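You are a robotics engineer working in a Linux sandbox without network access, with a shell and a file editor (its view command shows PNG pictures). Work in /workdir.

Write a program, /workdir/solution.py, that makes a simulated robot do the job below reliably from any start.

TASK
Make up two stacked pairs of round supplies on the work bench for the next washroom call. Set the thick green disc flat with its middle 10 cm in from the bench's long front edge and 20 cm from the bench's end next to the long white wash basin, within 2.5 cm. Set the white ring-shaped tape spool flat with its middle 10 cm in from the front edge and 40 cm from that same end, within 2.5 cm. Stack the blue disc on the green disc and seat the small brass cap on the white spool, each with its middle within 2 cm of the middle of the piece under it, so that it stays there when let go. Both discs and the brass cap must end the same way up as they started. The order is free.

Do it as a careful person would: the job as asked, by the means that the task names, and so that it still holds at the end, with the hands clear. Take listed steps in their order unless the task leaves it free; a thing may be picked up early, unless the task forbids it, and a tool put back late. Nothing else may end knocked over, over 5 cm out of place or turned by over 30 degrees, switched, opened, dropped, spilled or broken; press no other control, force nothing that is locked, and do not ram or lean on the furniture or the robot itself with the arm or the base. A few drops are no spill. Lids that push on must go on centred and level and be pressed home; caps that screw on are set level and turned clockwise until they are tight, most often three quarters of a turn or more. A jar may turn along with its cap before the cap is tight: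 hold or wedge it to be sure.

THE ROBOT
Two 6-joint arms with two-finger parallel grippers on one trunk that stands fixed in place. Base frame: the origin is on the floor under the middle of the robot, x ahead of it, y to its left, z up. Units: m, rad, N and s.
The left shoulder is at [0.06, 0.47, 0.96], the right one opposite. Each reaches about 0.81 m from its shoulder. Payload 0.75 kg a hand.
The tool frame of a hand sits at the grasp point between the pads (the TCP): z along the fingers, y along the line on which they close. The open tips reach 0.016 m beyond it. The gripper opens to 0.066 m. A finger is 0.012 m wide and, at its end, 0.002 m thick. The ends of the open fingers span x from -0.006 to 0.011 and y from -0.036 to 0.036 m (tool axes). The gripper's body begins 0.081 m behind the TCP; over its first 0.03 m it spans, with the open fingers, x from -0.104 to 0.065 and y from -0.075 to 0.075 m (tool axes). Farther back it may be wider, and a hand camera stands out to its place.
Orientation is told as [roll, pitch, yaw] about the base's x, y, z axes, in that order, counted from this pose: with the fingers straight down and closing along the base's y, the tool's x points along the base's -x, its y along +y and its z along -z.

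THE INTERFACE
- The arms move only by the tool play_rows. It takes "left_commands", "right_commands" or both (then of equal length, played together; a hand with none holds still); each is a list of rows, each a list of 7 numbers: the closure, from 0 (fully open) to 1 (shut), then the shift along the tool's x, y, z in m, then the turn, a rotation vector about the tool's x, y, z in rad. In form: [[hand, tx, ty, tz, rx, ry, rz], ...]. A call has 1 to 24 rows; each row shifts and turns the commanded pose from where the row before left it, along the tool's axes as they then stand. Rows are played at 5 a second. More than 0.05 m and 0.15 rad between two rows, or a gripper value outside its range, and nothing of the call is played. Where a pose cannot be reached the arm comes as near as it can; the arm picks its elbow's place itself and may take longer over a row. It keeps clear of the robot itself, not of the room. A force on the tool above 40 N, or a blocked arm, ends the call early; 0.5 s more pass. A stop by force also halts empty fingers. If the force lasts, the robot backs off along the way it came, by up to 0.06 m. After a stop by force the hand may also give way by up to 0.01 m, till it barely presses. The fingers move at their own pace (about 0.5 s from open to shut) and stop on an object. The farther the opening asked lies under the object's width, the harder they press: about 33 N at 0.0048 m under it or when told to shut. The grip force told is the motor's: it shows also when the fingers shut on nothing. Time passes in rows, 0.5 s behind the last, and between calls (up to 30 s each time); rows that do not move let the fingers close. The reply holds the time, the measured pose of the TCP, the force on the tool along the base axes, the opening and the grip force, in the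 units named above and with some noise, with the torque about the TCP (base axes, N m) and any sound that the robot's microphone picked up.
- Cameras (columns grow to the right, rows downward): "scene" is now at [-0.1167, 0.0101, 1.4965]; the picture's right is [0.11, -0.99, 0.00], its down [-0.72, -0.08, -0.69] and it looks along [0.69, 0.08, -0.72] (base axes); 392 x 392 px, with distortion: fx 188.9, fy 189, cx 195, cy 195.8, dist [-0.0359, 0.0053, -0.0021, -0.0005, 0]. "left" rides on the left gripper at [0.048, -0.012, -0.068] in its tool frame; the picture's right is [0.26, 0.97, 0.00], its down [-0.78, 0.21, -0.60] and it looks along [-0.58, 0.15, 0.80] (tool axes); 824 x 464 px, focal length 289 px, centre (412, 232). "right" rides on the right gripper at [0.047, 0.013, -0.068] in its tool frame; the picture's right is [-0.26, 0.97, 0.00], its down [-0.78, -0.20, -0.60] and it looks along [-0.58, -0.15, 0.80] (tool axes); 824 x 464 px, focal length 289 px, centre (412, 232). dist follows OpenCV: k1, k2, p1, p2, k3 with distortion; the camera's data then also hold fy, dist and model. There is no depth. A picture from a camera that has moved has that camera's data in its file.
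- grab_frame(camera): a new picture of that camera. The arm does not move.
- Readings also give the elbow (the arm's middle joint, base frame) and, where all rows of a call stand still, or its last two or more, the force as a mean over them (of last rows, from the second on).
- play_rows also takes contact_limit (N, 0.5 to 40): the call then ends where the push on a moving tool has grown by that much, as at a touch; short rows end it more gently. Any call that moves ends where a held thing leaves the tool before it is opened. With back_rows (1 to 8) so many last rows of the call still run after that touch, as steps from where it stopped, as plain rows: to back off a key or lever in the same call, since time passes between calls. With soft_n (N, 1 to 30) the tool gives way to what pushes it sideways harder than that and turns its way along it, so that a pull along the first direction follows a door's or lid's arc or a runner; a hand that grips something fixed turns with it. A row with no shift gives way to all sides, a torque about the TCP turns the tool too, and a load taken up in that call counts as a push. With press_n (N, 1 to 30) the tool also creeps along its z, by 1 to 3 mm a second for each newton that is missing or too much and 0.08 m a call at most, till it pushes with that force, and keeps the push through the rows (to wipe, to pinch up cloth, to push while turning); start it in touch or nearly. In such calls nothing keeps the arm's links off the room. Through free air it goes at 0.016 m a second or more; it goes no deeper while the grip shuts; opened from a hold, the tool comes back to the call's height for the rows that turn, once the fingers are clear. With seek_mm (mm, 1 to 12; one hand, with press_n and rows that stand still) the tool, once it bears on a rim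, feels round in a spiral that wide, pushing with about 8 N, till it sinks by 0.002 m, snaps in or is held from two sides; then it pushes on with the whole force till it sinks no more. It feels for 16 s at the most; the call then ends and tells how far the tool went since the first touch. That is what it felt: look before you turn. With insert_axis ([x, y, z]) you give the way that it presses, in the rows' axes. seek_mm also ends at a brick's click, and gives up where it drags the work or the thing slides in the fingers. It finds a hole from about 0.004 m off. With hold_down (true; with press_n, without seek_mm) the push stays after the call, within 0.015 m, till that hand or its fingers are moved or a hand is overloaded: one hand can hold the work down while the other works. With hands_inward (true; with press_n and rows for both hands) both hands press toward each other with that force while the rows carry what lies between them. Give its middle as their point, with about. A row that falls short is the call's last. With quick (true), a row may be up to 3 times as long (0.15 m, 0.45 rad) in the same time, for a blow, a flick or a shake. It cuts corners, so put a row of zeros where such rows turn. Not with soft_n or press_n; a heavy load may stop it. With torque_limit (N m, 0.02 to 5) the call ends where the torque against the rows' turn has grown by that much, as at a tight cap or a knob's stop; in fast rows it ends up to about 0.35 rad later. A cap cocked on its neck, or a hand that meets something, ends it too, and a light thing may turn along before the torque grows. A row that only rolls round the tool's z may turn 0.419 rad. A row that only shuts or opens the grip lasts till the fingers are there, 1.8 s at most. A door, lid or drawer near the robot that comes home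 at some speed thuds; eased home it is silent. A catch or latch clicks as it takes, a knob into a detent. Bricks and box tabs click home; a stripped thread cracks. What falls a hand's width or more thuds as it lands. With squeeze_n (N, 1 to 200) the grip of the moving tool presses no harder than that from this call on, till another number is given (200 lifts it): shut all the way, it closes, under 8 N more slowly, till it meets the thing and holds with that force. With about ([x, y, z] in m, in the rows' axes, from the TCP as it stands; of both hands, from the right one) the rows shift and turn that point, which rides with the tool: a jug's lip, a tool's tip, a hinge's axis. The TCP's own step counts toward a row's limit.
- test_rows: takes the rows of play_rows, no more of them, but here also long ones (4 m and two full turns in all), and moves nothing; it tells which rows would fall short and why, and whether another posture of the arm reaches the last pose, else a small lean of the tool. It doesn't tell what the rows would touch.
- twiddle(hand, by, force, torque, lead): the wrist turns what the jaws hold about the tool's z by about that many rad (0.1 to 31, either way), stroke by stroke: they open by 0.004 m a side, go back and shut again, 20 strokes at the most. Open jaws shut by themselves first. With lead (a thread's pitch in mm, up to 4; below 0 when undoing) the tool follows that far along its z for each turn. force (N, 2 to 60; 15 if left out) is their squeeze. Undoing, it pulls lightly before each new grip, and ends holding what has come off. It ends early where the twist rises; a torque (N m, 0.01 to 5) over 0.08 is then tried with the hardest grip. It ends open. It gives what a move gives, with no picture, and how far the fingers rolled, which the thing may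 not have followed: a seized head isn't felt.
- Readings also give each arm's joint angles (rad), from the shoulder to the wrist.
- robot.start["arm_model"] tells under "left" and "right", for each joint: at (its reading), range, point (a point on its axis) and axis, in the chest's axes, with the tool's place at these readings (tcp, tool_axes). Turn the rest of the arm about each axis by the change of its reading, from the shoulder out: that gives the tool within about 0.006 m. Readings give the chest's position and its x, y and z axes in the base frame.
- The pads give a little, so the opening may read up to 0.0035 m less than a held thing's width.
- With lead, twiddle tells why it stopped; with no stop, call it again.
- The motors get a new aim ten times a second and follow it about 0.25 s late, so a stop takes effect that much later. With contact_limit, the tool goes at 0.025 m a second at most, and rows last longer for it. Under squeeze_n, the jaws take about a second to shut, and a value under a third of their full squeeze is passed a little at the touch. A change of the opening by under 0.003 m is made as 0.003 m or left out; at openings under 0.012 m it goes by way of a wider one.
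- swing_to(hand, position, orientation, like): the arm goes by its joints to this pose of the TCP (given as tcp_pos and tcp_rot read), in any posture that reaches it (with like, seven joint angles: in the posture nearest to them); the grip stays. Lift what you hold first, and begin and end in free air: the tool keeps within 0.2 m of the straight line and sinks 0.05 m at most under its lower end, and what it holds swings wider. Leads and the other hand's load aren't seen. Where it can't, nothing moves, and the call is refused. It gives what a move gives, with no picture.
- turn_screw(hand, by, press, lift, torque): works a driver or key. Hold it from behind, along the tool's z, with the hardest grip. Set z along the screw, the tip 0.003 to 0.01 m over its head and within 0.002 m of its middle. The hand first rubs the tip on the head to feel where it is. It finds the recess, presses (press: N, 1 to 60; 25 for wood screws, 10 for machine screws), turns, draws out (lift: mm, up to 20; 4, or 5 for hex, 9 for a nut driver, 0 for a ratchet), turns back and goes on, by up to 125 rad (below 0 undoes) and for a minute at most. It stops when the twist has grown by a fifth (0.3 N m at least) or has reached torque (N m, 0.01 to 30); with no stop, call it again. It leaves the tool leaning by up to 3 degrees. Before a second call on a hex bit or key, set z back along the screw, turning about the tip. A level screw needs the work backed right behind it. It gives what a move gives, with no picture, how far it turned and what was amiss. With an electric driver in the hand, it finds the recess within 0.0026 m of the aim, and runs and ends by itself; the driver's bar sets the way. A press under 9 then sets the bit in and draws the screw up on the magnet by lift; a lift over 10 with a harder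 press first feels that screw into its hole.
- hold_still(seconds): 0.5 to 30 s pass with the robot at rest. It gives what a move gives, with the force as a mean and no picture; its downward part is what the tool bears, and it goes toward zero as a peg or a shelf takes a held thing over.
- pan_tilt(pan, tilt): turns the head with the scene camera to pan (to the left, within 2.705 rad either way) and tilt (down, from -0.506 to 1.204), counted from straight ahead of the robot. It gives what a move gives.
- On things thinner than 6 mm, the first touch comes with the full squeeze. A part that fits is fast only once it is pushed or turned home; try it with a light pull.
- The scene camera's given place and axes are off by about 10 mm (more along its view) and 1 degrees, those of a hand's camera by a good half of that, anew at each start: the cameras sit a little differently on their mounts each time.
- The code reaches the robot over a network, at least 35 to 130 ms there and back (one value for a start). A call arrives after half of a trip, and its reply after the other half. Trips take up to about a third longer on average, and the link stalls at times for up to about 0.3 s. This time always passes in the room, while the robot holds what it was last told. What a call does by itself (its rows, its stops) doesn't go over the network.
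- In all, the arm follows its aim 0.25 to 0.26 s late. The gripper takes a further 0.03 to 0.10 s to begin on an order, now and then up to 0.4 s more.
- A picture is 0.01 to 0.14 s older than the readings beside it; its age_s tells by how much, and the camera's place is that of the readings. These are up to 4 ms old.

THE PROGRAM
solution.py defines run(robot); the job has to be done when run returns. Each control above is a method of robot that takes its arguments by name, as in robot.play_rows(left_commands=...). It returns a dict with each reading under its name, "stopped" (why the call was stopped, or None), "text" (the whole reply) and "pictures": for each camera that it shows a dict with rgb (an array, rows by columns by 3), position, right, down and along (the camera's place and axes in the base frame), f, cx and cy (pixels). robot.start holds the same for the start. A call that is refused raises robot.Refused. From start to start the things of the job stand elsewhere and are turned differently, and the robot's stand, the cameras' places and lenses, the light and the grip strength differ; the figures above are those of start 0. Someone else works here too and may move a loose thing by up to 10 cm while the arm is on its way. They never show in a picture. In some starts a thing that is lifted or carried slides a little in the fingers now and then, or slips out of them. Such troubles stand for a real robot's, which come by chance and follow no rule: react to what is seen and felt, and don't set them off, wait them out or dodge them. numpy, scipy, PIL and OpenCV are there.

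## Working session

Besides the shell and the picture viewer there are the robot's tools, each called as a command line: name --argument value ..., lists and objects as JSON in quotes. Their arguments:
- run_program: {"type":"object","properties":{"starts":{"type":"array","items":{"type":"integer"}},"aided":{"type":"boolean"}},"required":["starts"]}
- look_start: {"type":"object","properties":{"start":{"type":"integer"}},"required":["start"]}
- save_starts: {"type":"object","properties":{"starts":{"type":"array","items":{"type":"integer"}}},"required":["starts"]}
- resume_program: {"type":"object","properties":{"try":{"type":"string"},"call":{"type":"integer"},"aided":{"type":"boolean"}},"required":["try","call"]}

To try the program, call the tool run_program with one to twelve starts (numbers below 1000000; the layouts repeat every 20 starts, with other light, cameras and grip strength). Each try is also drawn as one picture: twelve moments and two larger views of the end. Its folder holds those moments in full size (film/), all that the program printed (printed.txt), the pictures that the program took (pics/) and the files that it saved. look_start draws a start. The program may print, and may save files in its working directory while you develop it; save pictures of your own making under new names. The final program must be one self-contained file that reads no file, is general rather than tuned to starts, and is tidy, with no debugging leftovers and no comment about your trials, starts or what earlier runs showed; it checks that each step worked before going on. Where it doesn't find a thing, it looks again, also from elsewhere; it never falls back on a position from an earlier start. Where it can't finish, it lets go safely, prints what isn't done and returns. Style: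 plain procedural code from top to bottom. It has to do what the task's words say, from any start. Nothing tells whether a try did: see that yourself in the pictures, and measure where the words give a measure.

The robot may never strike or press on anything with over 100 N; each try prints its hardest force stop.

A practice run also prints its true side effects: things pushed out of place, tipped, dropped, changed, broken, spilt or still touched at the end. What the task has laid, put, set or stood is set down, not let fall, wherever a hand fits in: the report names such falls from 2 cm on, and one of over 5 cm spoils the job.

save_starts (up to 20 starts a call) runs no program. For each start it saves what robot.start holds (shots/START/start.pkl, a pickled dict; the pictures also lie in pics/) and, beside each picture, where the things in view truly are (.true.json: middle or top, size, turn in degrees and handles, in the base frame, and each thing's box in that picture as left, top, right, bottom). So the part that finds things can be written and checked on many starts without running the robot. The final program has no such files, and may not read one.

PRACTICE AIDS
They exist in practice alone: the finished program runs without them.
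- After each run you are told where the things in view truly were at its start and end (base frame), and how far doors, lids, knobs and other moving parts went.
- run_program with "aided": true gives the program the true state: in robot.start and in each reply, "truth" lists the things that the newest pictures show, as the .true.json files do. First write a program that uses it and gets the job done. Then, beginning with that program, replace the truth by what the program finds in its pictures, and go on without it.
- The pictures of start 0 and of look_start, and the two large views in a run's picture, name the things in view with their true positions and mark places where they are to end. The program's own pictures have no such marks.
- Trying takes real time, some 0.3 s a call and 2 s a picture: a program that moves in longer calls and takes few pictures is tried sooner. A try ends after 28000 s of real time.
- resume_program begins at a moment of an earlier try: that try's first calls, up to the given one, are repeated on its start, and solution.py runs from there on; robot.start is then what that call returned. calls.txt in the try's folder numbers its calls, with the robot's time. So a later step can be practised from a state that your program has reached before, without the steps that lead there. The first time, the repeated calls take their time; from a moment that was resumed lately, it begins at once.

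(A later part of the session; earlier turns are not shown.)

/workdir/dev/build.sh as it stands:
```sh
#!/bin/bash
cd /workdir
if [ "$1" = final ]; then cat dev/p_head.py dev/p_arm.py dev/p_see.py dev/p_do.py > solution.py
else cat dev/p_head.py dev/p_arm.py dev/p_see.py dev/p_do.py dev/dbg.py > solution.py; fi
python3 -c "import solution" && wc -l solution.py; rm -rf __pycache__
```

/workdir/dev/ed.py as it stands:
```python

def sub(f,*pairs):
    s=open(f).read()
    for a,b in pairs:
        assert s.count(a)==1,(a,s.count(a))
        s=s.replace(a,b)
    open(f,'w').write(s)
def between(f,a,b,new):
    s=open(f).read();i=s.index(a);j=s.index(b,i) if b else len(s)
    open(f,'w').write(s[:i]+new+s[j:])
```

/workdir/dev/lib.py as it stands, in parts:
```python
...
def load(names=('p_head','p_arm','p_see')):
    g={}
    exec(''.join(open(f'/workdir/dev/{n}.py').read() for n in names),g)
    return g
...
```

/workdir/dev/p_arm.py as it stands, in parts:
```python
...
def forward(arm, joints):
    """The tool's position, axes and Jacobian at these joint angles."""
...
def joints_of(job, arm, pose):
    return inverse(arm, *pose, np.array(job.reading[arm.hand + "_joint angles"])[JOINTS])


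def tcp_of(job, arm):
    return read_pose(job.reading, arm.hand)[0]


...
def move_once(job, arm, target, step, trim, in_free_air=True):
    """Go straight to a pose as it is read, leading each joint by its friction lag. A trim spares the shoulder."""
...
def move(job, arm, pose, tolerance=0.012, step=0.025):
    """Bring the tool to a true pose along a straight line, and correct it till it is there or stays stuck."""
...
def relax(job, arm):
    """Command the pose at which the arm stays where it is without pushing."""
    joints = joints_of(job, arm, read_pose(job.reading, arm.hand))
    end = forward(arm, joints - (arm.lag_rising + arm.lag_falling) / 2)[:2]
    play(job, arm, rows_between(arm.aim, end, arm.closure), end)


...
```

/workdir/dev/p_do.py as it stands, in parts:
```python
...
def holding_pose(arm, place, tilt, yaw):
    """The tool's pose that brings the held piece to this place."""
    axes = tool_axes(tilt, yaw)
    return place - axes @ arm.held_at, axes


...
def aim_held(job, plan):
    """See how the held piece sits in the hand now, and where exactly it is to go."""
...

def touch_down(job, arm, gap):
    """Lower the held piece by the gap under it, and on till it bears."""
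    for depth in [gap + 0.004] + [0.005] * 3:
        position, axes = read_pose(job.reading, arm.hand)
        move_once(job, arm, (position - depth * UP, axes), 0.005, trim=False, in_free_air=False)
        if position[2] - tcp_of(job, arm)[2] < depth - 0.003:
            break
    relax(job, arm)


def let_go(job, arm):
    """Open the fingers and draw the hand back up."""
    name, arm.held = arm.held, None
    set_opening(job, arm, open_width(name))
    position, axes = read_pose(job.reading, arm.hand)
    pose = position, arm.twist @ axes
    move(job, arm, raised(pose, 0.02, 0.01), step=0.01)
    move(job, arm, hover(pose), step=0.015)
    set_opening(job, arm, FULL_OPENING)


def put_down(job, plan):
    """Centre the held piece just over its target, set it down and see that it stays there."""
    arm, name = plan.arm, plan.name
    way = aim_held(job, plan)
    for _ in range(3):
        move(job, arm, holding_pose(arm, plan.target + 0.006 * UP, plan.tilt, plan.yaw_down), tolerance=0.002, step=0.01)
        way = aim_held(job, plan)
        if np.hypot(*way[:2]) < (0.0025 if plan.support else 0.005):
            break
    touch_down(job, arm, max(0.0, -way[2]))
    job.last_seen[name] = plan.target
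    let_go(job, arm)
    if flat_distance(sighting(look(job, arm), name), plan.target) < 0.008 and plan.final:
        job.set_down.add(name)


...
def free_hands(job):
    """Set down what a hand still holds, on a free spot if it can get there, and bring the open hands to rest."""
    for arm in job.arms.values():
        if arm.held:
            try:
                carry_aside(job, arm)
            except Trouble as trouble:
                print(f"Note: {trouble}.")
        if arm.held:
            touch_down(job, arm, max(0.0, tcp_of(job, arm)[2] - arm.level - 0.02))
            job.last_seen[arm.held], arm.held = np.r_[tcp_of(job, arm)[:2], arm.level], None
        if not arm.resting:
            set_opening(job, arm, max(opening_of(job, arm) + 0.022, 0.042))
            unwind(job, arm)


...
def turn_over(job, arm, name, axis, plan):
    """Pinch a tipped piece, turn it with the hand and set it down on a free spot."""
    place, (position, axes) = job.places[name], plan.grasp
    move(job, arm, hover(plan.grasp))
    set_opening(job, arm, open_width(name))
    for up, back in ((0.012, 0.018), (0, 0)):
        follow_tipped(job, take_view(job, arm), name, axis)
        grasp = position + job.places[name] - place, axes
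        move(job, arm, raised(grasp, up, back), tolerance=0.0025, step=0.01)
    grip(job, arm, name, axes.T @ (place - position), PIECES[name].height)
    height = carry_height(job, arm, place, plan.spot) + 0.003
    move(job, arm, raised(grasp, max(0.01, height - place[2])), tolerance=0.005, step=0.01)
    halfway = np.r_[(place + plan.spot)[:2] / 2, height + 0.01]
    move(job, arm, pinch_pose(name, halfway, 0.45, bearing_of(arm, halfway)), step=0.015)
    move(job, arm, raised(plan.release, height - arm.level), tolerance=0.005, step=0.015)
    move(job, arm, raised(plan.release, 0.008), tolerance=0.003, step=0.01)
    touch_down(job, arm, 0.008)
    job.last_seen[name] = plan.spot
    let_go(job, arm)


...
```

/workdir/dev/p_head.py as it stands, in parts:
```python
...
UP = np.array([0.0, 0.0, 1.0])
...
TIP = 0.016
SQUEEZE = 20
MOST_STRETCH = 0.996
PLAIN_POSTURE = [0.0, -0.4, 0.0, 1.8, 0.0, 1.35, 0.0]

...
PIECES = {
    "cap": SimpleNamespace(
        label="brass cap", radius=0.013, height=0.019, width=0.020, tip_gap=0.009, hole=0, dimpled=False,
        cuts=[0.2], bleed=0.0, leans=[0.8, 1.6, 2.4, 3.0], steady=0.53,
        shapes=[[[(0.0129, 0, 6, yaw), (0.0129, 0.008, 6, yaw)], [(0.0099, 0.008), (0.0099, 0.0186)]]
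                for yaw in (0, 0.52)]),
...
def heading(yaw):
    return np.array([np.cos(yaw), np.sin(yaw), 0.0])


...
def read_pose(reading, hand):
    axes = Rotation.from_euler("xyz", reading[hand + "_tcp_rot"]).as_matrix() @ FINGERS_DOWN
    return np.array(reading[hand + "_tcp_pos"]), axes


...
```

```bash
cd /workdir; for s in 11 10; do echo == $s; awk '/SHOVED/{f=1} f' runs/029_start$s/trace.txt | awk '/PLAN \(.blue/{g=1} g' | grep -v " dq " | head -22 | cut -c1-200; done; echo == 0;  awk '/PLAN \(.cap/{g=1} g' runs/029_start0/trace.txt | grep -v " dq " | head -50 | cut -c1-220
```

```text
== 11
PLAN ('blue', 'left', array([723.5,  24.6, 865.8]), array([694.4,  44.1, 865.8]), None, 'tilt 63 yaw -34 -19 cost 58.6')
  203.1 move l [679.1  54.4 950. ]  err [ 1.2 -1.3  2.7] elb 0.86 j4 0.2 j5 0.25 F [-21.8, 11.2, 2.7] op 0.0647  
        opening 0.065 0.0647 0.1 [ 0.2 -0.1  0.8] 
        LOOK 29 l tw [-0.2  2.   1.1] eye 1.00  |blue [720  23 869][-1 -4  9] 0.75 d4
  207.9 move l [707.4  32.2 902.5]  err [ 0.2 -0.9 11.4] elb 0.42 j4 0.0 j5 0.38 F [-6.0, 3.4, 0.1] op 0.0647 STOP stopped in row 7 (left hand): the force on the tool passed its limit at 40 N (the rea
  209.1 move l [707.4  32.2 902.5] trim err [ -1.4   0.7 -13.7] elb 0.48 j4 0.0 j5 0.33 F [6.4, -4.1, -2.4] op 0.0647  
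  210.1 move l [707.4  32.2 902.5]  err [0.9 1.6 4.9] elb 0.44 j4 -0.0 j5 0.37 F [-6.4, 5.8, -4.9] op 0.0647  
  211.2 move l [707.4  32.2 902.5] trim err [ 0.6 -0.5  2.5] elb 0.45 j4 0.0 j5 0.35 F [22.1, -15.1, -2.1] op 0.0647  
        LOOK 30 l tw [-0.2  1.7  1.1] eye 1.00  |blue [721  23 870][ 0 -4 10] 0.85 d2
  213.0 move l [706.   32.7 888.9]  err [-0.5  0.4 -2.7] elb 0.48 j4 0.0 j5 0.32 F [26.1, -17.1, -2.5] op 0.0647  
        LOOK 31 l tw [-0.1  1.8  1.2] eye 1.00  |blue [721  22 869][ 0 -5  9] 0.77 d2
        opening 0 0.0399 19.3 [0.1 0.  1.1] 
  216.6 move l [704.7  33.7 890.8] trim err [1.  1.  2.8] elb 0.46 j4 0.0 j5 0.36 F [-11.9, 9.2, -3.1] op 0.0399  
  217.8 move l [677.8  49.8 891.3]  err [ 27.6 -17.1  26. ] elb 0.49 j4 0.0 j5 0.35 F [-27.7, 17.1, 2.4] op 0.0399 STOP stopped in row 3 (left hand): the force on the tool passed its limit at 40 N (th
  220.6 move l [677.8  49.8 891.3]  err [ 21.3 -11.1  31.7] elb 0.65 j4 -0.4 j5 0.28 F [11.6, -11.8, 0.3] op 0.0 STOP stopped in row 5 (left hand): the held thing left the tool; the commanded pose is 
PRINT Note: the blue disc slipped out of the left hand.
        opening 0.042 0.0422 0.0 [0.1 0.9 0.4] 
  225.4 move l [ 675.2   52.9 1012.1] TOUCH [-26.4  14.5 117.3] err [-2.4  1.2 28.6] elb 0.82 j4 -0.3 j5 0.35 F [20.1, -16.3, -2.4] op 0.0422  
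        opening 0.066 0.066 0.0 [-1.6  0.7 -0.9] 
  231.4 move l [ 400.  240. 1100.]  err [-3.   1.5  3.7] elb 1.65 j4 -0.2 j5 1.18 F [-9.0, 8.9, -5.8] op 0.066  
        LOOK 32 l tw [0.6 1.2 2.1] eye 1.00  |cap [569 277 867][-1 -3  7] 0.94 d8 |blue [736  29 870][-6  1 10] 0.99 d12 |spool [602 148 868][-2 -1  8] 0.99 d9 |green [603 -59 870][-2  3 10] 0.83 d11
  234.4 move l [ 360.  380. 1120.]  err [-5.5  0.3 12.9] elb 1.79 j4 0.0 j5 1.35 F [10.4, -6.2, 4.9] op 0.066  
== 10
PLAN ('blue', 'right', array([718.8, -31.8, 862.8]), array([689.7, -51.2, 862.8]), None, 'tilt 63 yaw 34 19 cost 32.2')
   53.3 move r [674.3 -61.4 947. ]  err [-0.   0.4 -0.6] elb 0.91 j4 0.0 j5 0.27 F [26.4, 18.5, -3.0] op 0.066  
        opening 0.065 0.066 0.1 [-0.2 -0.1  0.5] 
        LOOK 6 r tw [-0.1 -0.7  0.3] eye 0.99  |blue [717 -32 863][-1 -1  3] 0.83 d3
   57.1 move r [707.6 -38.7 896. ]  err [ 1.  -1.3  2.4] elb 0.42 j4 -0.0 j5 0.42 F [-25.8, -17.8, 2.1] op 0.066  
        LOOK 7 r tw [-0.1 -0.9  0.4] eye 0.99  |blue [720 -31 861][2 0 1] 0.89 d2
   58.6 move r [706.4 -39.8 880.5]  err [1.1 0.4 5. ] elb 0.47 j4 -0.0 j5 0.36 F [3.9, 3.3, 4.6] op 0.066  
   59.6 move r [706.4 -39.8 880.5] trim err [0.5 0.9 2.6] elb 0.48 j4 -0.0 j5 0.36 F [6.5, 5.7, 3.5] op 0.066  
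        LOOK 8 r tw [-0.1 -0.8  0.4] eye 0.99  |blue [721 -30 861][3 1 1] 0.93 d2
        opening 0 0.0405 19.4 [-1.  -1.5 -5.4] 
   63.0 move r [705.  -41.  881.2] trim err [ 0.4 -0.  -3.3] elb 0.48 j4 -0.0 j5 0.38 F [-8.3, -6.1, 1.4] op 0.0405  
   65.6 move r [673.5 -56.6 881.7]  err [-1.5 -0.5 -3. ] elb 0.88 j4 -1.0 j5 0.37 F [14.9, 12.9, -9.8] op 0.0405  
        LOOK 9 r tw [-0.1 -0.1  0.3] eye 0.99  |blue [690 -51 862][4 0 2] 0.86 d1 held_at [ 5.5  0.1 24.7]
   66.8 move r [671.3 -57.5 883.3] trim err [-0.9 -0.6 -4.4] elb 0.90 j4 -1.1 j5 0.36 F [18.2, 17.1, -10.6] op 0.0405  
   67.8 move r [671.3 -57.5 883.3] trim err [-0.4 -0.4 -1.3] elb 0.89 j4 -1.1 j5 0.38 F [-0.1, -1.9, -6.5] op 0.0405  
        LOOK 10 r tw [-0.  -0.3 -0. ] eye 0.99  |blue [689 -52 865][4 0 2] 0.88 d1 held_at [ 5.6  0.2 24.8]
   69.4 move r [670.9 -57.9 874.1] TOUCH [ 0.3  0.9 -1.6] err [0.3 0.9 6.3] elb 0.89 j4 -1.1 j5 0.37 F [-3.2, -3.0, 4.5] op 0.0405  
        relax [-0.8 -0.2 -1.7] [-5.1, -4.7, -0.9] 
        opening 0.065 0.0653 0.1 [0.1 0.1 1. ] 
   73.4 move r [662.  -59.8 904.3]  err [0.9 0.7 1.8] elb 0.95 j4 -1.1 j5 0.39 F [17.8, 15.1, -9.8] op 0.0653  
   75.2 move r [628.2 -70.7 944.7]  err [-1.4 -0.3  1.6] elb 1.20 j4 -1.2 j5 0.38 F [17.0, 13.6, -6.2] op 0.0653  
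        opening 0.066 0.0653 0.0 [-0.2 -0.1  0.2] 
== 0
PLAN ('cap', 'left', array([589.9, 271. , 863.7]), array([607.2, 138.3, 881. ]), 'spool', 'tilt 25 yaw -21 -31 cost 0.3')
  202.8 move l [566.2 280.  954.4]  err [0.1 2.1 4.9] elb 1.47 j4 0.1 j5 0.86 F [18.4, -6.6, 0.2] op 0.0653  
        opening 0.042 0.0416 0.1 [-0.8  1.3 -1. ] 
        LOOK 30 l tw [ 2.3 -0.5  0.4] eye 0.99  |cap [587 269 863][5 1 3] 0.92 d4 |spool [607 140 866][3 2 6] 1.00 d5
  207.3 move l [575.8 272.9 917.4]  err [  0.3  -2.5 -13.5] elb 1.46 j4 0.1 j5 0.77 F [-17.2, 6.9, 0.1] op 0.0416  
  208.7 move l [575.8 272.9 917.4]  err [ 0.2 -0.6  0.5] elb 1.46 j4 0.1 j5 0.78 F [12.1, -5.3, -5.2] op 0.0416  
        LOOK 31 l tw [ 2.3 -0.1  0.8] eye 0.99  |cap [586 270 864][4 2 4] 0.96 d3 |spool [608 141 865][4 3 5] 0.90 d5
  210.9 move l [582.  271.  889.6]  err [-1.  -2.5 -6.9] elb 1.48 j4 0.1 j5 0.71 F [4.1, -0.4, 5.8] op 0.0416  
  211.9 move l [582.  271.  889.6] trim err [-0.8 -0.7  2.9] elb 1.49 j4 0.1 j5 0.70 F [11.2, -5.4, -4.6] op 0.0416  
  212.9 move l [582.  271.  889.6] trim err [ 0.2 -0.2  1.6] elb 1.50 j4 0.1 j5 0.68 F [18.4, -7.3, -1.2] op 0.0416  
        LOOK 32 l tw [ 2.2 -0.5  0.4] eye 0.99  |cap [586 270 864][4 2 4] 0.95 d2 |spool [609 140 865][5 2 5] 0.66 d6
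        opening 0 0.0189 17.6 [0.2 0.8 0.3] 
  217.4 move l [579.3 272.8 918.5]  err [5.5 0.1 6.3] elb 1.44 j4 0.1 j5 0.78 F [1.5, 0.2, -8.2] op 0.0189  
  218.3 move l [579.3 272.8 918.5] trim err [-3.3  0.8 -2.9] elb 1.46 j4 0.1 j5 0.79 F [20.6, -6.0, -1.6] op 0.0189  
  221.6 move l [605.  139.6 917.9]  err [ 1.9 -1.6  0.1] elb 0.89 j4 0.0 j5 1.02 F [-24.9, 15.5, -3.1] op 0.0189  
        LOOK 33 l tw [ 1.9 -1.2  0.1] eye 0.99  |cap [610 137 891][3 0 5] 0.87 d1 |blue [599 -60 889][-1  0  7] 0.65 d6 |spool [607 138 866][3 0 6] 0.87 d3 |green [601 -65 865][ 1 -3  5] 0.83 d6 held_at [ 8.9 -0.1 25.8]
  223.2 move l [604.4 139.3 913.3] trim err [ 0.1 -0.3 -0.7] elb 0.90 j4 0.0 j5 1.02 F [9.1, -6.2, 5.0] op 0.0189  
        LOOK 34 l tw [ 2.4 -0.1  1.4] eye 0.99  |cap [607 138 886][3 0 6] 0.79 d1 |spool [607 138 865][3 0 5] 0.85 d3 held_at [ 8.9 -0.1 25.6]
  225.2 move l [604.5 139.  902.9] TOUCH [ 1.6 -1.  -5.4] err [ 1.6 -1.   4.3] elb 0.92 j4 0.0 j5 0.98 F [5.4, -4.2, 9.0] op 0.0189  
        relax [ 1.5 -0.7  2.8] [4.4, -2.1, 0.9] 
        opening 0.042 0.0421 0.1 [ 0.6 -0.3 -0.1] 
  229.3 move l [604.5 139.1 939. ]  err [ 2.  -0.6 -1.5] elb 0.86 j4 0.0 j5 1.05 F [-5.0, 1.7, -8.7] op 0.0421  
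  230.9 move l [589.7 147.5 974.9]  err [-0.3  1.9  0.3] elb 0.95 j4 0.0 j5 1.07 F [25.6, -13.9, 2.0] op 0.0421  
        opening 0.066 0.0659 0.0 [-1.7  1.1 -0.2] 
        LOOK 35 l tw [ 2.5 -0.3  1.3] eye 0.99  TILT cap 63 [0.6, 0.141, 0.882] |cap [607 139 875][ 7 -2 12] 0.63 d4 |blue [603 -60 886][3 0 4] 0.91 d7 |spool [606 139 865][3 0 5] 0.82 d4 |green [603 -62 864][3 0 4] 0.83
PLAN None
  237.3 move l [ 360.  380. 1120.]  err [-5.2  3.   4.6] elb 1.80 j4 0.1 j5 1.36 F [12.6, -4.0, 7.5] op 0.0659  
  242.2 move r [592.2 -92.1 977.8]  err [ 0.2  1.1 -4.2] elb 0.67 j4 0.5 j5 1.18 F [-31.0, -16.9, -8.2] op 0.0659  
        LOOK 36 r tw [ 1.4  1.4 -3.1] eye 0.98  TILT cap 63 [0.6, 0.141, 0.882] |blue [600 -57 882][0 3 0] 0.93 d3 |spool [604 141 861][1 2 1] 0.72 d10
  245.2 move r [574.6 -78.1 979. ]  err [ 1.2 -2.3 -2.9] elb 0.39 j4 -0.0 j5 1.41 F [-23.4, -18.8, -6.8] op 0.0659  
        LOOK 37 r tw [ 1.5  0.4 -3.4] eye 0.98  TILT cap 63 [0.6, 0.141, 0.882] |blue [601 -59 884][1 1 2] 0.98 d3 |spool [606 137 863][ 3 -2  3] 0.67 d9 |green [603 -61 862][3 1 2] 0.85 d4
  247.9 move r [565.8 -57.3 977.8]  err [ -1.3   0.  -10.8] elb 0.83 j4 -0.5 j5 1.05 F [11.8, 10.1, 2.5] op 0.0659  
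        LOOK 38 r tw [ 2.3 -0.1 -2.8] eye 0.98  TILT cap 63 [0.6, 0.141, 0.882] |blue [602 -60 886][2 0 4] 0.97 d3 |green [603 -62 865][3 0 5] 0.77 d4
  253.1 move r [ 360. -380. 1120.]  err [-3.3 -0.4  3.8] elb 1.77 j4 -0.0 j5 1.40 F [6.2, 2.3, 0.5] op 0.0659  
  257.1 move l [568.  137.1 964.4]  err [-0.5  0.2 -1.5] elb 1.22 j4 -0.6 j5 0.88 F [-15.9, 14.7, -3.1] op 0.0659  
        LOOK 39 l tw [ 1.9 -2.1  1.6] eye 0.99  TILT cap 63 [0.6, 0.141, 0.882]
  260.2 move l [586.6 151.4 965.6]  err [-2.1 -1.1 -0.2] elb 0.85 j4 0.1 j5 1.20 F [-25.0, 13.7, -6.4] op 0.0659  
        LOOK 40 l tw [ 2.8 -0.7  2.2] eye 0.99  TILT cap 63 [0.6, 0.141, 0.882] |cap [607 139 874][ 7 -2 11] 0.65 d4 |blue [605 -61 885][ 5 -1  3] 0.72 d11 |spool [606 139 865][3 0 5] 0.81 d4 |green [606 -58 867][6 4 7] 
  262.7 move l [590.6 174.4 964.4]  err [-0.9 -2.4  1.7] elb 1.17 j4 0.7 j5 0.97 F [-6.4, 2.0, 1.5] op 0.0659  
        LOOK 41 l tw [ 2.4  1.  -0.1] eye 0.99  TILT cap 63 [0.6, 0.141, 0.882] |blue [606 -69 889][ 6 -9  7] 0.72 d11 |green [608 -75 864][  8 -13   4] 0.44 d13
TIPPED? cap [604.8 146.  881.6] ['66/146 0.89', '62/151 0.97', '64/150 0.93'] 13.2s truth [([0.6, 0.141, 0.882], 63, 76.0)]
PRINT Note: the brass cap is not to be seen on the white spool.
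        opening 0.0879 0.0659 0.1 [ 0.1  0.8 -2.7] 
  280.1 move l [ 583.1  191.9 1022.1] TOUCH [-8.2 20.4 52.1] err [-1.5  1.3 -6.6] elb 1.13 j4 0.6 j5 1.10 F [-2.9, 0.3, -8.8] op 0.0659  
        opening 0.066 0.0659 0.0 [-0.3  0.7 -0.4] 
  285.4 move l [ 400.  240. 1100.]  err [-0.1  1.1 -8.2] elb 1.67 j4 -0.2 j5 1.15 F [-9.7, 7.9, -6.3] op 0.0659  
        LOOK 42 l tw [ 2.3 -1.2  1.5] eye 0.99  TILT cap 63 [0.6, 0.141, 0.882] |cap [604 138 875][ 4 -3 12] 0.84 d10 |blue [598 -59 886][-2  1  4] 0.99 d11 |spool [601 139 865][-2  0  5] 0.43 d9 |green [599 -62 863][-1 
  287.9 move l [ 360.  380. 1120.]  err [0.  0.8 2.8] elb 1.77 j4 0.0 j5 1.39 F [12.1, -4.8, 6.5] op 0.0659  
  290.5 move r [ 420. -220. 1060.]  err [ 0.1 -0.7  5.1] elb 1.57 j4 -0.2 j5 1.19 F [-11.1, -10.2, -6.9] op 0.0659  
        LOOK 43 r tw [ 1.5  0.3 -3.3] eye 0.98  TILT cap 63 [0.6, 0.141, 0.882] |spool [602 134 863][-1 -5  3] 0.67 d12 |green [601 -63 862][ 1 -1  2] 0.61 d9
```

```bash
cd /workdir; cat > dev/an30.py <<'E'
# offsets of the upper piece over the lower one: before touch-down, and after letting go
import pickle,glob,re,sys
import numpy as np
np.set_printoptions(precision=1,suppress=True,linewidth=200)
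pat=sys.argv[1] if len(sys.argv)>1 else '0*'
R={'cap':[],'blue':[]}
for run in sorted(glob.glob(f'/workdir/runs/{pat}_start*')):
    if int(run.split('/')[-1][:3])<17: continue
    try: L=pickle.load(open(run+'/log.pkl','rb'));tr=open(run+'/trace.txt').read().split('\n')
    except Exception: continue
    plan=None
    for i,t in enumerate(tr):
        m=re.match(r"PLAN \('(\w+)', '(\w+)'.*\), '(\w+)', 'tilt (\d+) yaw (\S+) (\S+)",t)
        if t.startswith('PLAN'): plan=m and m.groups()
        if 'PRINT' in t: plan=None
        if 'LOOK' in t: last=int(re.search(r'LOOK (\d+)',t).group(1));lt=t
        if plan and 'TOUCH' in t and 'held_at' in lt and last+1<len(L):
            n,h,sup,tilt,_,yaw=plan;plan=None;yaw=np.radians(float(yaw));A=np.array([[np.cos(yaw),np.sin(yaw)],[-np.sin(yaw),np.cos(yaw)]])
            a,b=L[last],L[last+1]
            if not all(k in x['T'] for k in(n,sup) for x in(a,b)): continue
            touch=np.zeros(3);rel=op=None
            for u in tr[i:i+14]:
                v=lambda key:np.array(re.search(key+r'.*?\[(.*?)\]',u).group(1).split(),float)
                if 'TOUCH' in u and rel is None: touch+=v('TOUCH')
                elif 'relax' in u and rel is None: rel=v('relax')
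                elif 'opening' in u and op is None: op=v('opening')
            if rel is None: continue
            e=[re.search(r'\|%s \[(.*?)\]'%k,lt) for k in (n,sup)]
            est=A@(np.array(e[0].group(1).split(),float)-np.array(e[1].group(1).split(),float))[:2] if all(e) else np.full(2,np.nan)
            R[n].append(np.r_[est,A@(a['T'][n]-a['T'][sup])[:2]*1e3,A@touch[:2],touch[2],A@rel[:2],rel[2],A@op[:2],A@(b['T'][n]-b['T'][sup])[:2]*1e3,b['TT'][n]['tilt']])
            if n=='cap' and len(sys.argv)>2: print(run[-11:],h[0],tilt,R[n][-1])
print('est(2) true-before(2) touch(3) relax(3) open(2) true-after(2) tilt')
for n,r in R.items():
    r=np.array(r);ok=r[:,-1]<5;print(n,len(r),'tipped',(~ok).sum());print(' mean',np.nanmean(r[ok],0));print(' std ',np.nanstd(r[ok],0));print(' |d|',np.sort(np.hypot(r[ok,-3],r[ok,-2])))
E
python3 dev/an30.py '0*' v
```

```text
/017_start0 l 25 [-0.9 -0.5  1.4 -0.3  0.9  0.2 -4.5 -0.1  0.1  0.3  0.3  0.2  0.2  3.6  0. ]
/017_start1 l 35 [ 0.8  0.6  1.4 -0.2  1.  -1.  -7.6  0.3 -0.  -0.1  0.4  0.   2.8 -0.5  0. ]
017_start13 l 25 [-0.9 -0.5 -0.9 -0.5  0.9 -0.  -8.5  0.  -0.2  0.2 -0.1 -0.4  0.5 -0.9  0. ]
017_start15 l 35 [-1.6 -1.1 -2.5 -1.7 -1.3  0.2 -6.5  0.4 -0.1 -0.2 -1.7  0.7 -3.  -0.9  0. ]
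017_start17 l 30 [ 0.6 -0.8  0.6 -0.8  2.2  0.9 -7.3 -0.1  0.1  0.3 -0.2  0.7  2.2  0.3  0. ]
/017_start2 l 40 [-1.4  0.2 -0.8 -0.6  0.6  0.6 -7.  -0.3  0.   0.3  0.3  0.2 -1.4  0.2  0. ]
/017_start3 l 25 [-0.8 -0.5 -0.8 -0.5  1.3  0.5 -5.9 -0.3 -0.1  0.2  0.3  0.4  0.8  0.5  0. ]
/017_start4 l 25 [ 0.5 -0.8  1.4 -0.3  1.9 -0.6 -7.2  0.2 -0.2  0.   0.1 -0.2  3.3 -1.5  0. ]
/017_start5 l 35 [ 0.6 -0.8  0.6 -0.8  0.3 -0.6 -6.9  0.8  0.1 -0.2 -1.   0.3  0.6 -0.8  0. ]
/017_start6 l 25 [ 0.9  0.5  1.4 -0.3  3.6  0.6 -6.5  0.1  0.4  0.9  0.8  0.5  6.2  1.4  0. ]
/017_start7 l 35 [-0.2 -1.4  0.3 -2.2  0.9  0.8 -6.7  0.2  0.1  0.1  0.1 -0.2  1.1 -1.6  0. ]
/017_start8 l 35 [-2.   1.1 -1.4  0.2  1.7 -0.  -2.7  0.4  0.   0.   0.3  0.2  0.   0.   0. ]
/018_start1 l 35 [-0.8 -0.6  0.   0.   0.9 -0.5 -6.4  0.4 -0.1 -0.1 -0.1 -0.6  2.  -1.   0. ]
018_start10 l 40 [-1.6 -1.2 -1.6 -1.2  1.5  0.5 -6.8  0.2 -0.2  0.  -0.1  0.7 -0.2 -1.4  0. ]
018_start11 l 25 [ 0.5 -0.9  0.5 -0.9  1.7  0.7 -7.7  0.1  0.1  0.2 -0.1  0.1  2.2  0.2  0. ]
018_start12 l 35 [ 0.6 -0.8  1.4 -0.2  0.9 -0.6 -7.2  0.1 -0.2  0.  -0.1 -0.1  2.8 -0.5  0. ]
018_start14 l 30 [ 0.6 -0.8  0.6 -0.8  1.4 -2.2 -6.8  1.  -0.   2.1  0.6 -0.2  1.5 -3.9  0. ]
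018_start15 l 35 [-1.6 -1.1 -0.2 -1.4  0.9 -0.  -6.4  0.1 -0.  -0.1 -0.1  0.   1.1 -1.6  0. ]
018_start16 l 35 [ 0.2  1.4 -0.6  0.8  1.9  0.1 -4.6 -0.3  0.  -1.2  0.4 -0.1  1.6  1.1  0. ]
018_start17 l 30 [-0.6  0.8  0.2  1.4  1.3  0.2 -7.6 -0.   0.2  0.2 -0.4 -0.   1.1  2.   0. ]
018_start18 l 25 [-0.5  0.9  0.   0.   0.  -0.4 -6.8 -0.4  0.   0.3 -0.2 -0.  -0.5  0.9  0. ]
018_start19 l 35 [ 0.8  0.6  0.   0.   0.   0.  -6.9  0.4  0.   0.  -0.2  0.2  0.8  0.6  0. ]
/018_start3 l 25 [ 1.9 -1.2  1.4 -0.3  3.8  0.2 -6.2 -0.4  0.2  0.4  0.1 -0.4  5.  -0.5  0. ]
/018_start9 l 25 [ 0.   0.   0.   0.   1.  -0.2 -8.1  0.4  0.1  0.3  0.5 -0.2  1.9 -1.2  0. ]
019_start19 l 35 [-0.6  0.8  0.   0.   1.1  0.2 -6.9  0.4 -0.1  0.2 -0.2  0.4  1.4 -0.2  0. ]
020_start10 l 40 [ 0.   0.  -1.4  0.2  1.7  1.4 -6.8 -0.5 -0.4  0.6  0.1 -0.  -0.6  0.8  0. ]
020_start12 l 35 [-1.4  0.2 -0.6  0.8  1.6  0.  -6.   0.4  0.3  0.  -0.  -0.3  2.5  1.7  0. ]
020_start14 l 30 [-0.2 -1.4  1.1 -1.6  1.3  0.6 -6.2  0.3  0.3  2.8  0.9  0.   2.  -1.1  0. ]
020_start15 l 35 [-1.6 -1.1 -1.6 -1.1  0.2  0.2 -6.7  0.3 -0.2  0.   0.2 -0.7 -2.2 -0.3  0. ]
020_start19 l 35 [-1.4  0.2  0.   0.   2.3  0.9 -7.   0.7 -0.1  0.2  0.  -0.2  3.   1.   0. ]
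/020_start2 r 45 [-2.8 -0.1 -2.8 -0.1  0.8 -1.5 -9.9  0.7  0.   0.1 -0.9  0.4 -2.8 -1.5  0. ]
027_start10 l 40 [-0.8 -0.6 -1.6 -1.2  3.8 -0.6 -7.8  0.1 -0.3  1.   0.1 -0.  -1.  -2.   0. ]
027_start11 l 25 [ 0.9  0.5  0.3  1.4  0.4  0.1 -6.2 -0.1  0.2  0.2 -0.2 -0.   0.9  0.5  0. ]
027_start11 l 25 [-0.9 -0.5 -0.5  0.9  1.5 -0.8 -4.7 -0.3  0.1  0.2  0.5 -0.2  1.4 -0.3  0. ]
027_start11 l 25 [ 0.9  0.5  0.9  0.5  1.5  0.3 -6.5 -0.7  0.3  0.7  1.3 -0.2  1.7  1.   0. ]
027_start11 l 25 [ 0.9  0.5  1.4 -0.3  1.1 -0.4 -6.3 -0.8  0.2  0.5  0.2 -0.9  1.4 -0.3  0. ]
027_start17 l 30 [-0.2 -1.4  0.3 -2.2  1.2 -0.1 -5.7  0.1  2.1  0.8  0.4  0.4  3.   0.9  0. ]
/027_start3 l 25 [ 1.7  1.   1.7  1.   1.7  0.2 -8.8  0.2 -0.2  0.  -0.4  0.   3.1  0.7  0. ]
/027_start3 l 25 [ 0.3  1.4  0.3  1.4  4.2 -0.3 -8.1  0.1 -0.2  0.1  0.3 -0.5  4.8  1.7  0. ]
/027_start3 l 30 [-0.9 -0.5  0.   0.   1.1 -0.3 -6.1  0.3 -0.4  0.   0.7  0.5 -0.3 -1.4  0. ]
/027_start3 l 25 [ 0.2 -2.2 -0.3 -1.4  1.3 -0.5 -8.8  1.2 -0.6  0.1 -0.5  0.3  0.2 -2.2  0. ]
/027_start9 l 25 [ 0.5 -0.9 -0.3 -1.4  2.6  0.1 -7.2  0.4  0.1  0.2 -0.1  0.   3.3 -1.5  0. ]
/029_start0 l 25 [ 0.   0.   0.   0.   1.9 -0.  -5.4  1.6  0.2  2.8  0.7  0.1 -3.6  0.2 63. ]
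/029_start0 l 25 [-1.4  0.3 -0.5  0.9  2.7 -0.2 -7.   0.3  0.2  0.2 -0.4 -0.3  2.6  1.5  0. ]
029_start10 l 40 [-2.2 -0.4 -2.2 -0.4  1.1  0.2 -6.2  0.2  0.8  0.4  0.2  0.1 -0.6  0.8  0. ]
029_start11 l 25 [ 1.4 -0.3  0.9  0.5  1.4 -0.1 -9.   0.4  0.1  2.   0.2  0.1  3.6 -0.2  0. ]
029_start17 l 30 [-0.8 -0.6  0.   0.   1.4 -1.2 -5.8  0.1 -0.   0.2 -0.2 -0.2  2.  -1.1  0. ]
/029_start3 l 30 [ 0.5 -0.9  0.   0.   1.8  0.7 -8.1  0.1 -0.  -0.1 -0.  -0.4  2.2  0.2  0. ]
/029_start9 l 25 [ 0.5 -0.9  0.   0.   2.9  0.  -6.9  0.2  0.1  0.2  0.   0.   3.6 -0.2  0. ]
est(2) true-before(2) touch(3) relax(3) open(2) true-after(2) tilt
cap 49 tipped 1
 mean [-0.3 -0.3 -0.1 -0.3  1.5 -0.  -6.8  0.2  0.1  0.3  0.   0.   1.4 -0.1  0. ]
 std  [1.1 0.8 1.1 0.9 1.  0.6 1.2 0.4 0.4 0.6 0.5 0.4 1.9 1.3 0. ]
 |d| [0.  1.  1.  1.  1.  1.  1.  1.  1.  1.4 1.4 1.4 1.4 1.4 1.4 2.  2.  2.  2.  2.2 2.2 2.2 2.2 2.2 2.2 2.2 2.2 2.2 2.2 2.2 2.8 2.8 3.  3.  3.2 3.2 3.2 3.2 3.2 3.6 3.6 3.6 3.6 3.6 4.1 5.  5.1 6.3]
blue 43 tipped 5
 mean [-0.4  0.  -0.2  0.1  1.5  0.1 -6.2  0.2  0.   0.3 -0.   0.1  1.5  0.2  0. ]
 std  [1.  0.9 1.1 1.  1.  0.7 1.6 0.5 0.2 0.4 0.5 0.4 1.7 1.2 0. ]
 |d| [0.  0.  0.  0.  0.  1.  1.  1.  1.  1.  1.  1.  1.4 1.4 2.  2.  2.  2.  2.  2.2 2.2 2.2 2.2 2.2 2.2 2.2 2.8 2.8 3.  3.2 3.2 3.2 3.2 3.2 3.6 4.1 5.  8.1]
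```

```bash
cd /workdir; python3 - <<'E'
import sys; sys.path.insert(0,'dev')
from ed import *
sub('dev/p_arm.py',('''    end = forward(arm, joints - (arm.lag_rising + arm.lag_falling) / 2)[:2]
''','''    margin = (arm.lag_falling - arm.lag_rising) / 4
    lag = np.clip(joints - joints_of(job, arm, arm.aim), arm.lag_rising + margin, arm.lag_falling - margin)
    end = forward(arm, joints - lag)[:2]
'''),('Command the pose at which','Command a pose at which'))
f='dev/p_do.py'
between(f,'def touch_down(','def let_go(','''def centre_held(job, plan):
    """Bring the held piece just over its target. Tells the way that is left."""
    for _ in range(3):
        pose = holding_pose(plan.arm, plan.target + 0.006 * UP, plan.tilt, plan.yaw_down)
        move(job, plan.arm, pose, tolerance=0.002, step=0.01)
        way = aim_held(job, plan)
        if np.hypot(*way[:2]) < (0.003 if plan.support else 0.005):
            break
    return way


def touch_down(job, arm, way):
    """Take the held piece down along the way that is left, and on till it bears."""
    for push in [np.r_[way[:2], min(0.0, way[2]) - 0.004]] + [-0.005 * UP] * 3:
        position, axes = read_pose(job.reading, arm.hand)
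        move_once(job, arm, (position + push, axes), 0.005, trim=False, in_free_air=False)
        if tcp_of(job, arm)[2] > position[2] + push[2] + 0.003:
            break
    relax(job, arm)


''')
between(f,'def put_down(','    job.last_seen[name] = plan.target','''def put_down(job, plan):
    """Set the held piece down on its target and see that it stays there. Over a hole it has to sit well centred."""
    arm, name = plan.arm, plan.name
    aim_held(job, plan)
    for _ in range(3):
        touch_down(job, arm, centre_held(job, plan) - SKID * heading(plan.yaw_down))
        if not (plan.support and PIECES[plan.support].hole) or np.hypot(*aim_held(job, plan)[:2]) < 0.003:
            break
''')
sub(f,('touch_down(job, arm, max(0.0, tcp_of(job, arm)[2] - arm.level - 0.02))','touch_down(job, arm, (arm.level + 0.02 - tcp_of(job, arm)[2]) * UP)'),
('touch_down(job, arm, 0.008)','touch_down(job, arm, -0.008 * UP)'))
sub('dev/p_head.py',('SQUEEZE = 20\n','SQUEEZE = 20\nSKID = 0.0015\n'))
sub('dev/an30.py',("a,b=L[last],L[last+1]","nx=next((int(re.search(r'LOOK (\\d+)',u).group(1)) for u in tr[i:] if 'LOOK' in u and 'held_at' not in u),last+1);a,b=L[last],L[nx]"),("tr[i:i+14]","tr[i:i+24]"))
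E
dev/build.sh
```

```text
1427 solution.py
```

run_program --starts '[100,101,102,103,104,105,106,107,108,109]' --aided true

```text
start 100: the program ran to its end; ended at 283 s after 179 calls; force stops 0; side effects: none; picture: runs/030_start100/film.png
truly, at the start (base frame, m): rim block middle [0.563, -0.231, 0.871], turned 148.0 degrees; thread tape spool middle [0.592, 0.421, 0.867], turned -105.0 degrees; cistern tablet middle [0.615, 0.074, 0.869], turned 67.0 degrees; brass stop end middle [0.582, 0.268, 0.869], turned 98.0 degrees
truly, at the end (base frame, m): rim block middle [0.599, -0.061, 0.871], turned 159.0 degrees; thread tape spool middle [0.598, 0.141, 0.867], turned -131.0 degrees; cistern tablet middle [0.6, -0.063, 0.891], turned 81.0 degrees; brass stop end middle [0.599, 0.141, 0.884], turned 87.0 degrees
truly, parts that move: kitchen scale tare button slides from 0 (shut) to 2 (open) mm: -0 at the start, -0 to -0 on the way, -0 at the end; floor cleaner trigger turns from 0 (shut) to 20 (open) degrees: -0 at the start, -0 to -0 on the way, -0 at the end; glass cleaner trigger turns from 0 (shut) to 20 (open) degrees: -0 at the start, -0 to -0 on the way, -0 at the end; scrubber brush turns from 0 (shut) to 360 (open) degrees: 0 at the start, 0 to 0 on the way, 0 at the end
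Note: the green disc slipped out of the right hand.
Both stacks are in place.

start 101: the program ran to its end; ended at 232 s after 150 calls; force stops 0; side effects: none; picture: runs/030_start101/film.png
truly, at the start (base frame, m): rim block middle [0.635, -0.219, 0.871], turned 86.0 degrees; thread tape spool middle [0.578, 0.376, 0.867], turned -173.0 degrees; cistern tablet middle [0.603, -0.042, 0.869], turned -118.0 degrees; brass stop end middle [0.603, 0.239, 0.869], turned 93.0 degrees; strength tester pen middle [0.782, 0.172, 0.869], turned -90.0 degrees
truly, at the end (base frame, m): rim block middle [0.603, -0.108, 0.871], turned 95.0 degrees; thread tape spool middle [0.6, 0.09, 0.867], turned 164.0 degrees; cistern tablet middle [0.605, -0.11, 0.891], turned -153.0 degrees; brass stop end middle [0.596, 0.085, 0.884], turned 82.0 degrees
truly, parts that move: floor cleaner trigger turns from 0 (shut) to 20 (open) degrees: -0 at the start, -0 to -0 on the way, -0 at the end; kitchen scale tare button slides from 0 (shut) to 2 (open) mm: -0 at the start, -0 to -0 on the way, -0 at the end; glass cleaner trigger turns from 0 (shut) to 20 (open) degrees: -0 at the start, -0 to -0 on the way, -0 at the end; scrubber on-off key slides from 0 (shut) to 4 (open) mm: -0 at the start, -0 to -0 on the way, -0 at the end; scrubber brush turns from 0 (shut) to 360 (open) degrees: 0 at the start, 0 to 0 on the way, 0 at the end
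Both stacks are in place.

start 102: the program ran to its end; ended at 214 s after 125 calls; force stops 0; side effects: none; picture: runs/030_start102/film.png
truly, at the start (base frame, m): rim block middle [0.653, -0.339, 0.871], turned -1.0 degrees; thread tape spool middle [0.581, 0.205, 0.867], turned 87.0 degrees; cistern tablet middle [0.53, -0.207, 0.869], turned 130.0 degrees; brass stop end middle [0.552, 0.092, 0.869], turned 133.0 degrees
truly, at the end (base frame, m): rim block middle [0.601, -0.156, 0.871], turned 17.0 degrees; thread tape spool middle [0.601, 0.038, 0.867], turned 76.0 degrees; cistern tablet middle [0.603, -0.154, 0.891], turned 132.0 degrees; brass stop end middle [0.602, 0.038, 0.884], turned 132.0 degrees
truly, parts that move: floor cleaner trigger turns from 0 (shut) to 20 (open) degrees: -0 at the start, -0 to -0 on the way, -0 at the end; kitchen scale tare button slides from 0 (shut) to 2 (open) mm: -0 at the start, -0 to -0 on the way, -0 at the end; glass cleaner trigger turns from 0 (shut) to 20 (open) degrees: -0 at the start, -0 to -0 on the way, -0 at the end
Both stacks are in place.

start 103: the program ran to its end; ended at 233 s after 147 calls; force stops 0; side effects: none; picture: runs/030_start103/film.png
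truly, at the start (base frame, m): rim block middle [0.645, -0.182, 0.871], turned 100.0 degrees; thread tape spool middle [0.553, 0.407, 0.867], turned 73.0 degrees; cistern tablet middle [0.6, 0.073, 0.869], turned 162.0 degrees; brass stop end middle [0.549, 0.272, 0.869], turned -47.0 degrees
truly, at the end (base frame, m): rim block middle [0.602, -0.061, 0.871], turned 111.0 degrees; thread tape spool middle [0.605, 0.139, 0.867], turned 32.0 degrees; cistern tablet middle [0.602, -0.061, 0.891], turned 119.0 degrees; brass stop end middle [0.606, 0.14, 0.884], turned -58.0 degrees
truly, parts that move: kitchen scale tare button slides from 0 (shut) to 2 (open) mm: -0 at the start, -0 to -0 on the way, -0 at the end; floor cleaner trigger turns from 0 (shut) to 20 (open) degrees: -0 at the start, -0 to -0 on the way, -0 at the end; glass cleaner trigger turns from 0 (shut) to 20 (open) degrees: -0 at the start, -0 to -0 on the way, -0 at the end; scrubber on-off key slides from 0 (shut) to 4 (open) mm: -0 at the start, -0 to -0 on the way, -0 at the end; scrubber brush turns from 0 (shut) to 360 (open) degrees: 0 at the start, 0 to 0 on the way, 0 at the end
Both stacks are in place.

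start 104: the program ran to its end; ended at 299 s after 184 calls; force stops 0; side effects: none; picture: runs/030_start104/film.png
truly, at the start (base frame, m): rim block middle [0.53, -0.173, 0.871], turned -141.0 degrees; thread tape spool middle [0.563, 0.418, 0.867], turned 44.0 degrees; cistern tablet middle [0.617, 0.024, 0.869], turned -22.0 degrees; brass stop end middle [0.583, 0.311, 0.869], turned 19.0 degrees
truly, at the end (base frame, m): rim block middle [0.601, -0.056, 0.871], turned -140.0 degrees; thread tape spool middle [0.604, 0.148, 0.867], turned 19.0 degrees; cistern tablet middle [0.599, -0.057, 0.891], turned -38.0 degrees; brass stop end middle [0.603, 0.149, 0.884], turned 4.0 degrees
truly, parts that move: kitchen scale tare button slides from 0 (shut) to 2 (open) mm: -0 at the start, -0 to -0 on the way, -0 at the end; floor cleaner trigger turns from 0 (shut) to 20 (open) degrees: -0 at the start, -0 to -0 on the way, -0 at the end; glass cleaner trigger turns from 0 (shut) to 20 (open) degrees: -0 at the start, -0 to -0 on the way, -0 at the end; scrubber brush turns from 0 (shut) to 360 (open) degrees: 0 at the start, 0 to 0 on the way, 0 at the end
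Note: the green disc slipped out of the right hand.
Both stacks are in place.

start 105: the program ran to its end; ended at 211 s after 128 calls; force stops 0; side effects: none; picture: runs/030_start105/film.png
truly, at the start (base frame, m): rim block middle [0.687, -0.15, 0.871], turned 150.0 degrees; thread tape spool middle [0.584, 0.247, 0.867], turned 134.0 degrees; cistern tablet middle [0.53, 0.001, 0.869], turned 7.0 degrees; brass stop end middle [0.565, 0.164, 0.869], turned 52.0 degrees
truly, at the end (base frame, m): rim block middle [0.606, -0.118, 0.871], turned 156.0 degrees; thread tape spool middle [0.603, 0.092, 0.867], turned 122.0 degrees; cistern tablet middle [0.607, -0.118, 0.891], turned -3.0 degrees; brass stop end middle [0.599, 0.092, 0.884], turned 49.0 degrees
truly, parts that move: floor cleaner trigger turns from 0 (shut) to 20 (open) degrees: -0 at the start, -0 to -0 on the way, -0 at the end; kitchen scale tare button slides from 0 (shut) to 2 (open) mm: -0 at the start, -0 to -0 on the way, -0 at the end; glass cleaner trigger turns from 0 (shut) to 20 (open) degrees: -0 at the start, -0 to -0 on the way, -0 at the end; sprayer relief button slides from 0 (shut) to 4 (open) mm: -0 at the start, -0 to -0 on the way, -0 at the end
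Both stacks are in place.

start 106: the program ran to its end; ended at 334 s after 198 calls; force stops 3, the hardest at 40 N; side effects: tablet0 tipped; tablet0 on the floor; picture: runs/030_start106/film.png
truly, at the start (base frame, m): rim block middle [0.651, -0.147, 0.871], turned 32.0 degrees; thread tape spool middle [0.572, 0.341, 0.867], turned 94.0 degrees; cistern tablet middle [0.535, 0.161, 0.869], turned -39.0 degrees; brass stop end middle [0.55, 0.276, 0.869], turned -30.0 degrees; strength tester pen middle [0.782, 0.222, 0.869], turned -90.0 degrees; mixing beaker middle [0.827, 0.36, 0.918], turned -90.0 degrees; furred drain grate middle [0.792, 0.46, 0.862], turned 180.0 degrees
truly, at the end (base frame, m): rim block middle [0.597, -0.059, 0.871], turned 40.0 degrees; thread tape spool middle [0.601, 0.144, 0.867], turned 83.0 degrees; brass stop end middle [0.602, 0.144, 0.884], turned -40.0 degrees
truly, parts that move: kitchen scale tare button slides from 0 (shut) to 2 (open) mm: -0 at the start, -0 to -0 on the way, -0 at the end; floor cleaner trigger turns from 0 (shut) to 20 (open) degrees: -0 at the start, -0 to -0 on the way, -0 at the end; glass cleaner trigger turns from 0 (shut) to 20 (open) degrees: -0 at the start, -0 to -0 on the way, -0 at the end; scrubber on-off key slides from 0 (shut) to 4 (open) mm: -0 at the start, -0 to -0 on the way, -0 at the end
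Note: the blue disc slipped out of the right hand.
Note: the blue disc is not where it was.
Not in place: blue disc.

start 107: the program ran to its end; ended at 223 s after 135 calls; force stops 0; side effects: none; picture: runs/030_start107/film.png
truly, at the start (base frame, m): rim block middle [0.58, -0.254, 0.871], turned -157.0 degrees; thread tape spool middle [0.615, 0.332, 0.867], turned 7.0 degrees; cistern tablet middle [0.528, 0.009, 0.869], turned 130.0 degrees; brass stop end middle [0.587, 0.157, 0.869], turned -101.0 degrees
truly, at the end (base frame, m): rim block middle [0.599, -0.109, 0.871], turned -142.0 degrees; thread tape spool middle [0.602, 0.088, 0.867], turned -15.0 degrees; cistern tablet middle [0.599, -0.109, 0.891], turned 119.0 degrees; brass stop end middle [0.604, 0.089, 0.884], turned -105.0 degrees
truly, parts that move: floor cleaner trigger turns from 0 (shut) to 20 (open) degrees: -0 at the start, -0 to -0 on the way, -0 at the end; kitchen scale tare button slides from 0 (shut) to 2 (open) mm: -0 at the start, -0 to -0 on the way, -0 at the end; glass cleaner trigger turns from 0 (shut) to 20 (open) degrees: -0 at the start, -0 to -0 on the way, -0 at the end; scrubber on-off key slides from 0 (shut) to 4 (open) mm: -0 at the start, -0 to -0 on the way, -0 at the end; scrubber brush turns from 0 (shut) to 360 (open) degrees: 0 at the start, 0 to 0 on the way, 0 at the end
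Both stacks are in place.

start 108: the program ran to its end; ended at 259 s after 161 calls; force stops 1, the hardest at 40 N; side effects: none; picture: runs/030_start108/film.png
truly, at the start (base frame, m): rim block middle [0.646, -0.194, 0.871], turned 2.0 degrees; thread tape spool middle [0.583, 0.262, 0.867], turned 116.0 degrees; cistern tablet middle [0.66, -0.005, 0.869], turned 18.0 degrees; brass stop end middle [0.568, 0.144, 0.869], turned 99.0 degrees
truly, at the end (base frame, m): rim block middle [0.601, -0.111, 0.871], turned 10.0 degrees; thread tape spool middle [0.606, 0.091, 0.867], turned 103.0 degrees; cistern tablet middle [0.603, -0.11, 0.891], turned -9.0 degrees; brass stop end middle [0.61, 0.092, 0.884], turned 99.0 degrees
truly, parts that move: floor cleaner trigger turns from 0 (shut) to 20 (open) degrees: -0 at the start, -0 to -0 on the way, -0 at the end; kitchen scale tare button slides from 0 (shut) to 2 (open) mm: -0 at the start, -0 to -0 on the way, -0 at the end; glass cleaner trigger turns from 0 (shut) to 20 (open) degrees: -0 at the start, -0 to -0 on the way, -0 at the end; sprayer relief button slides from 0 (shut) to 4 (open) mm: -0 at the start, -0 to -0 on the way, -0 at the end; scrubber on-off key slides from 0 (shut) to 4 (open) mm: -0 at the start, -0 to -0 on the way, -0 at the end
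Both stacks are in place.

start 109: the program ran to its end; ended at 255 s after 154 calls; force stops 0; side effects: none; picture: runs/030_start109/film.png
truly, at the start (base frame, m): rim block middle [0.602, -0.168, 0.871], turned 151.0 degrees; thread tape spool middle [0.562, 0.294, 0.867], turned 74.0 degrees; cistern tablet middle [0.664, 0.03, 0.869], turned 116.0 degrees; brass stop end middle [0.56, 0.229, 0.869], turned -50.0 degrees; strength tester pen middle [0.782, 0.222, 0.869], turned -90.0 degrees
truly, at the end (base frame, m): rim block middle [0.603, -0.062, 0.871], turned 161.0 degrees; thread tape spool middle [0.603, 0.143, 0.867], turned 62.0 degrees; cistern tablet middle [0.604, -0.063, 0.891], turned 116.0 degrees; brass stop end middle [0.603, 0.143, 0.884], turned -56.0 degrees
truly, parts that move: kitchen scale tare button slides from 0 (shut) to 2 (open) mm: -0 at the start, -0 to -0 on the way, -0 at the end; floor cleaner trigger turns from 0 (shut) to 20 (open) degrees: -0 at the start, -0 to -0 on the way, -0 at the end; glass cleaner trigger turns from 0 (shut) to 20 (open) degrees: -0 at the start, -0 to -0 on the way, -0 at the end
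Both stacks are in place.
```

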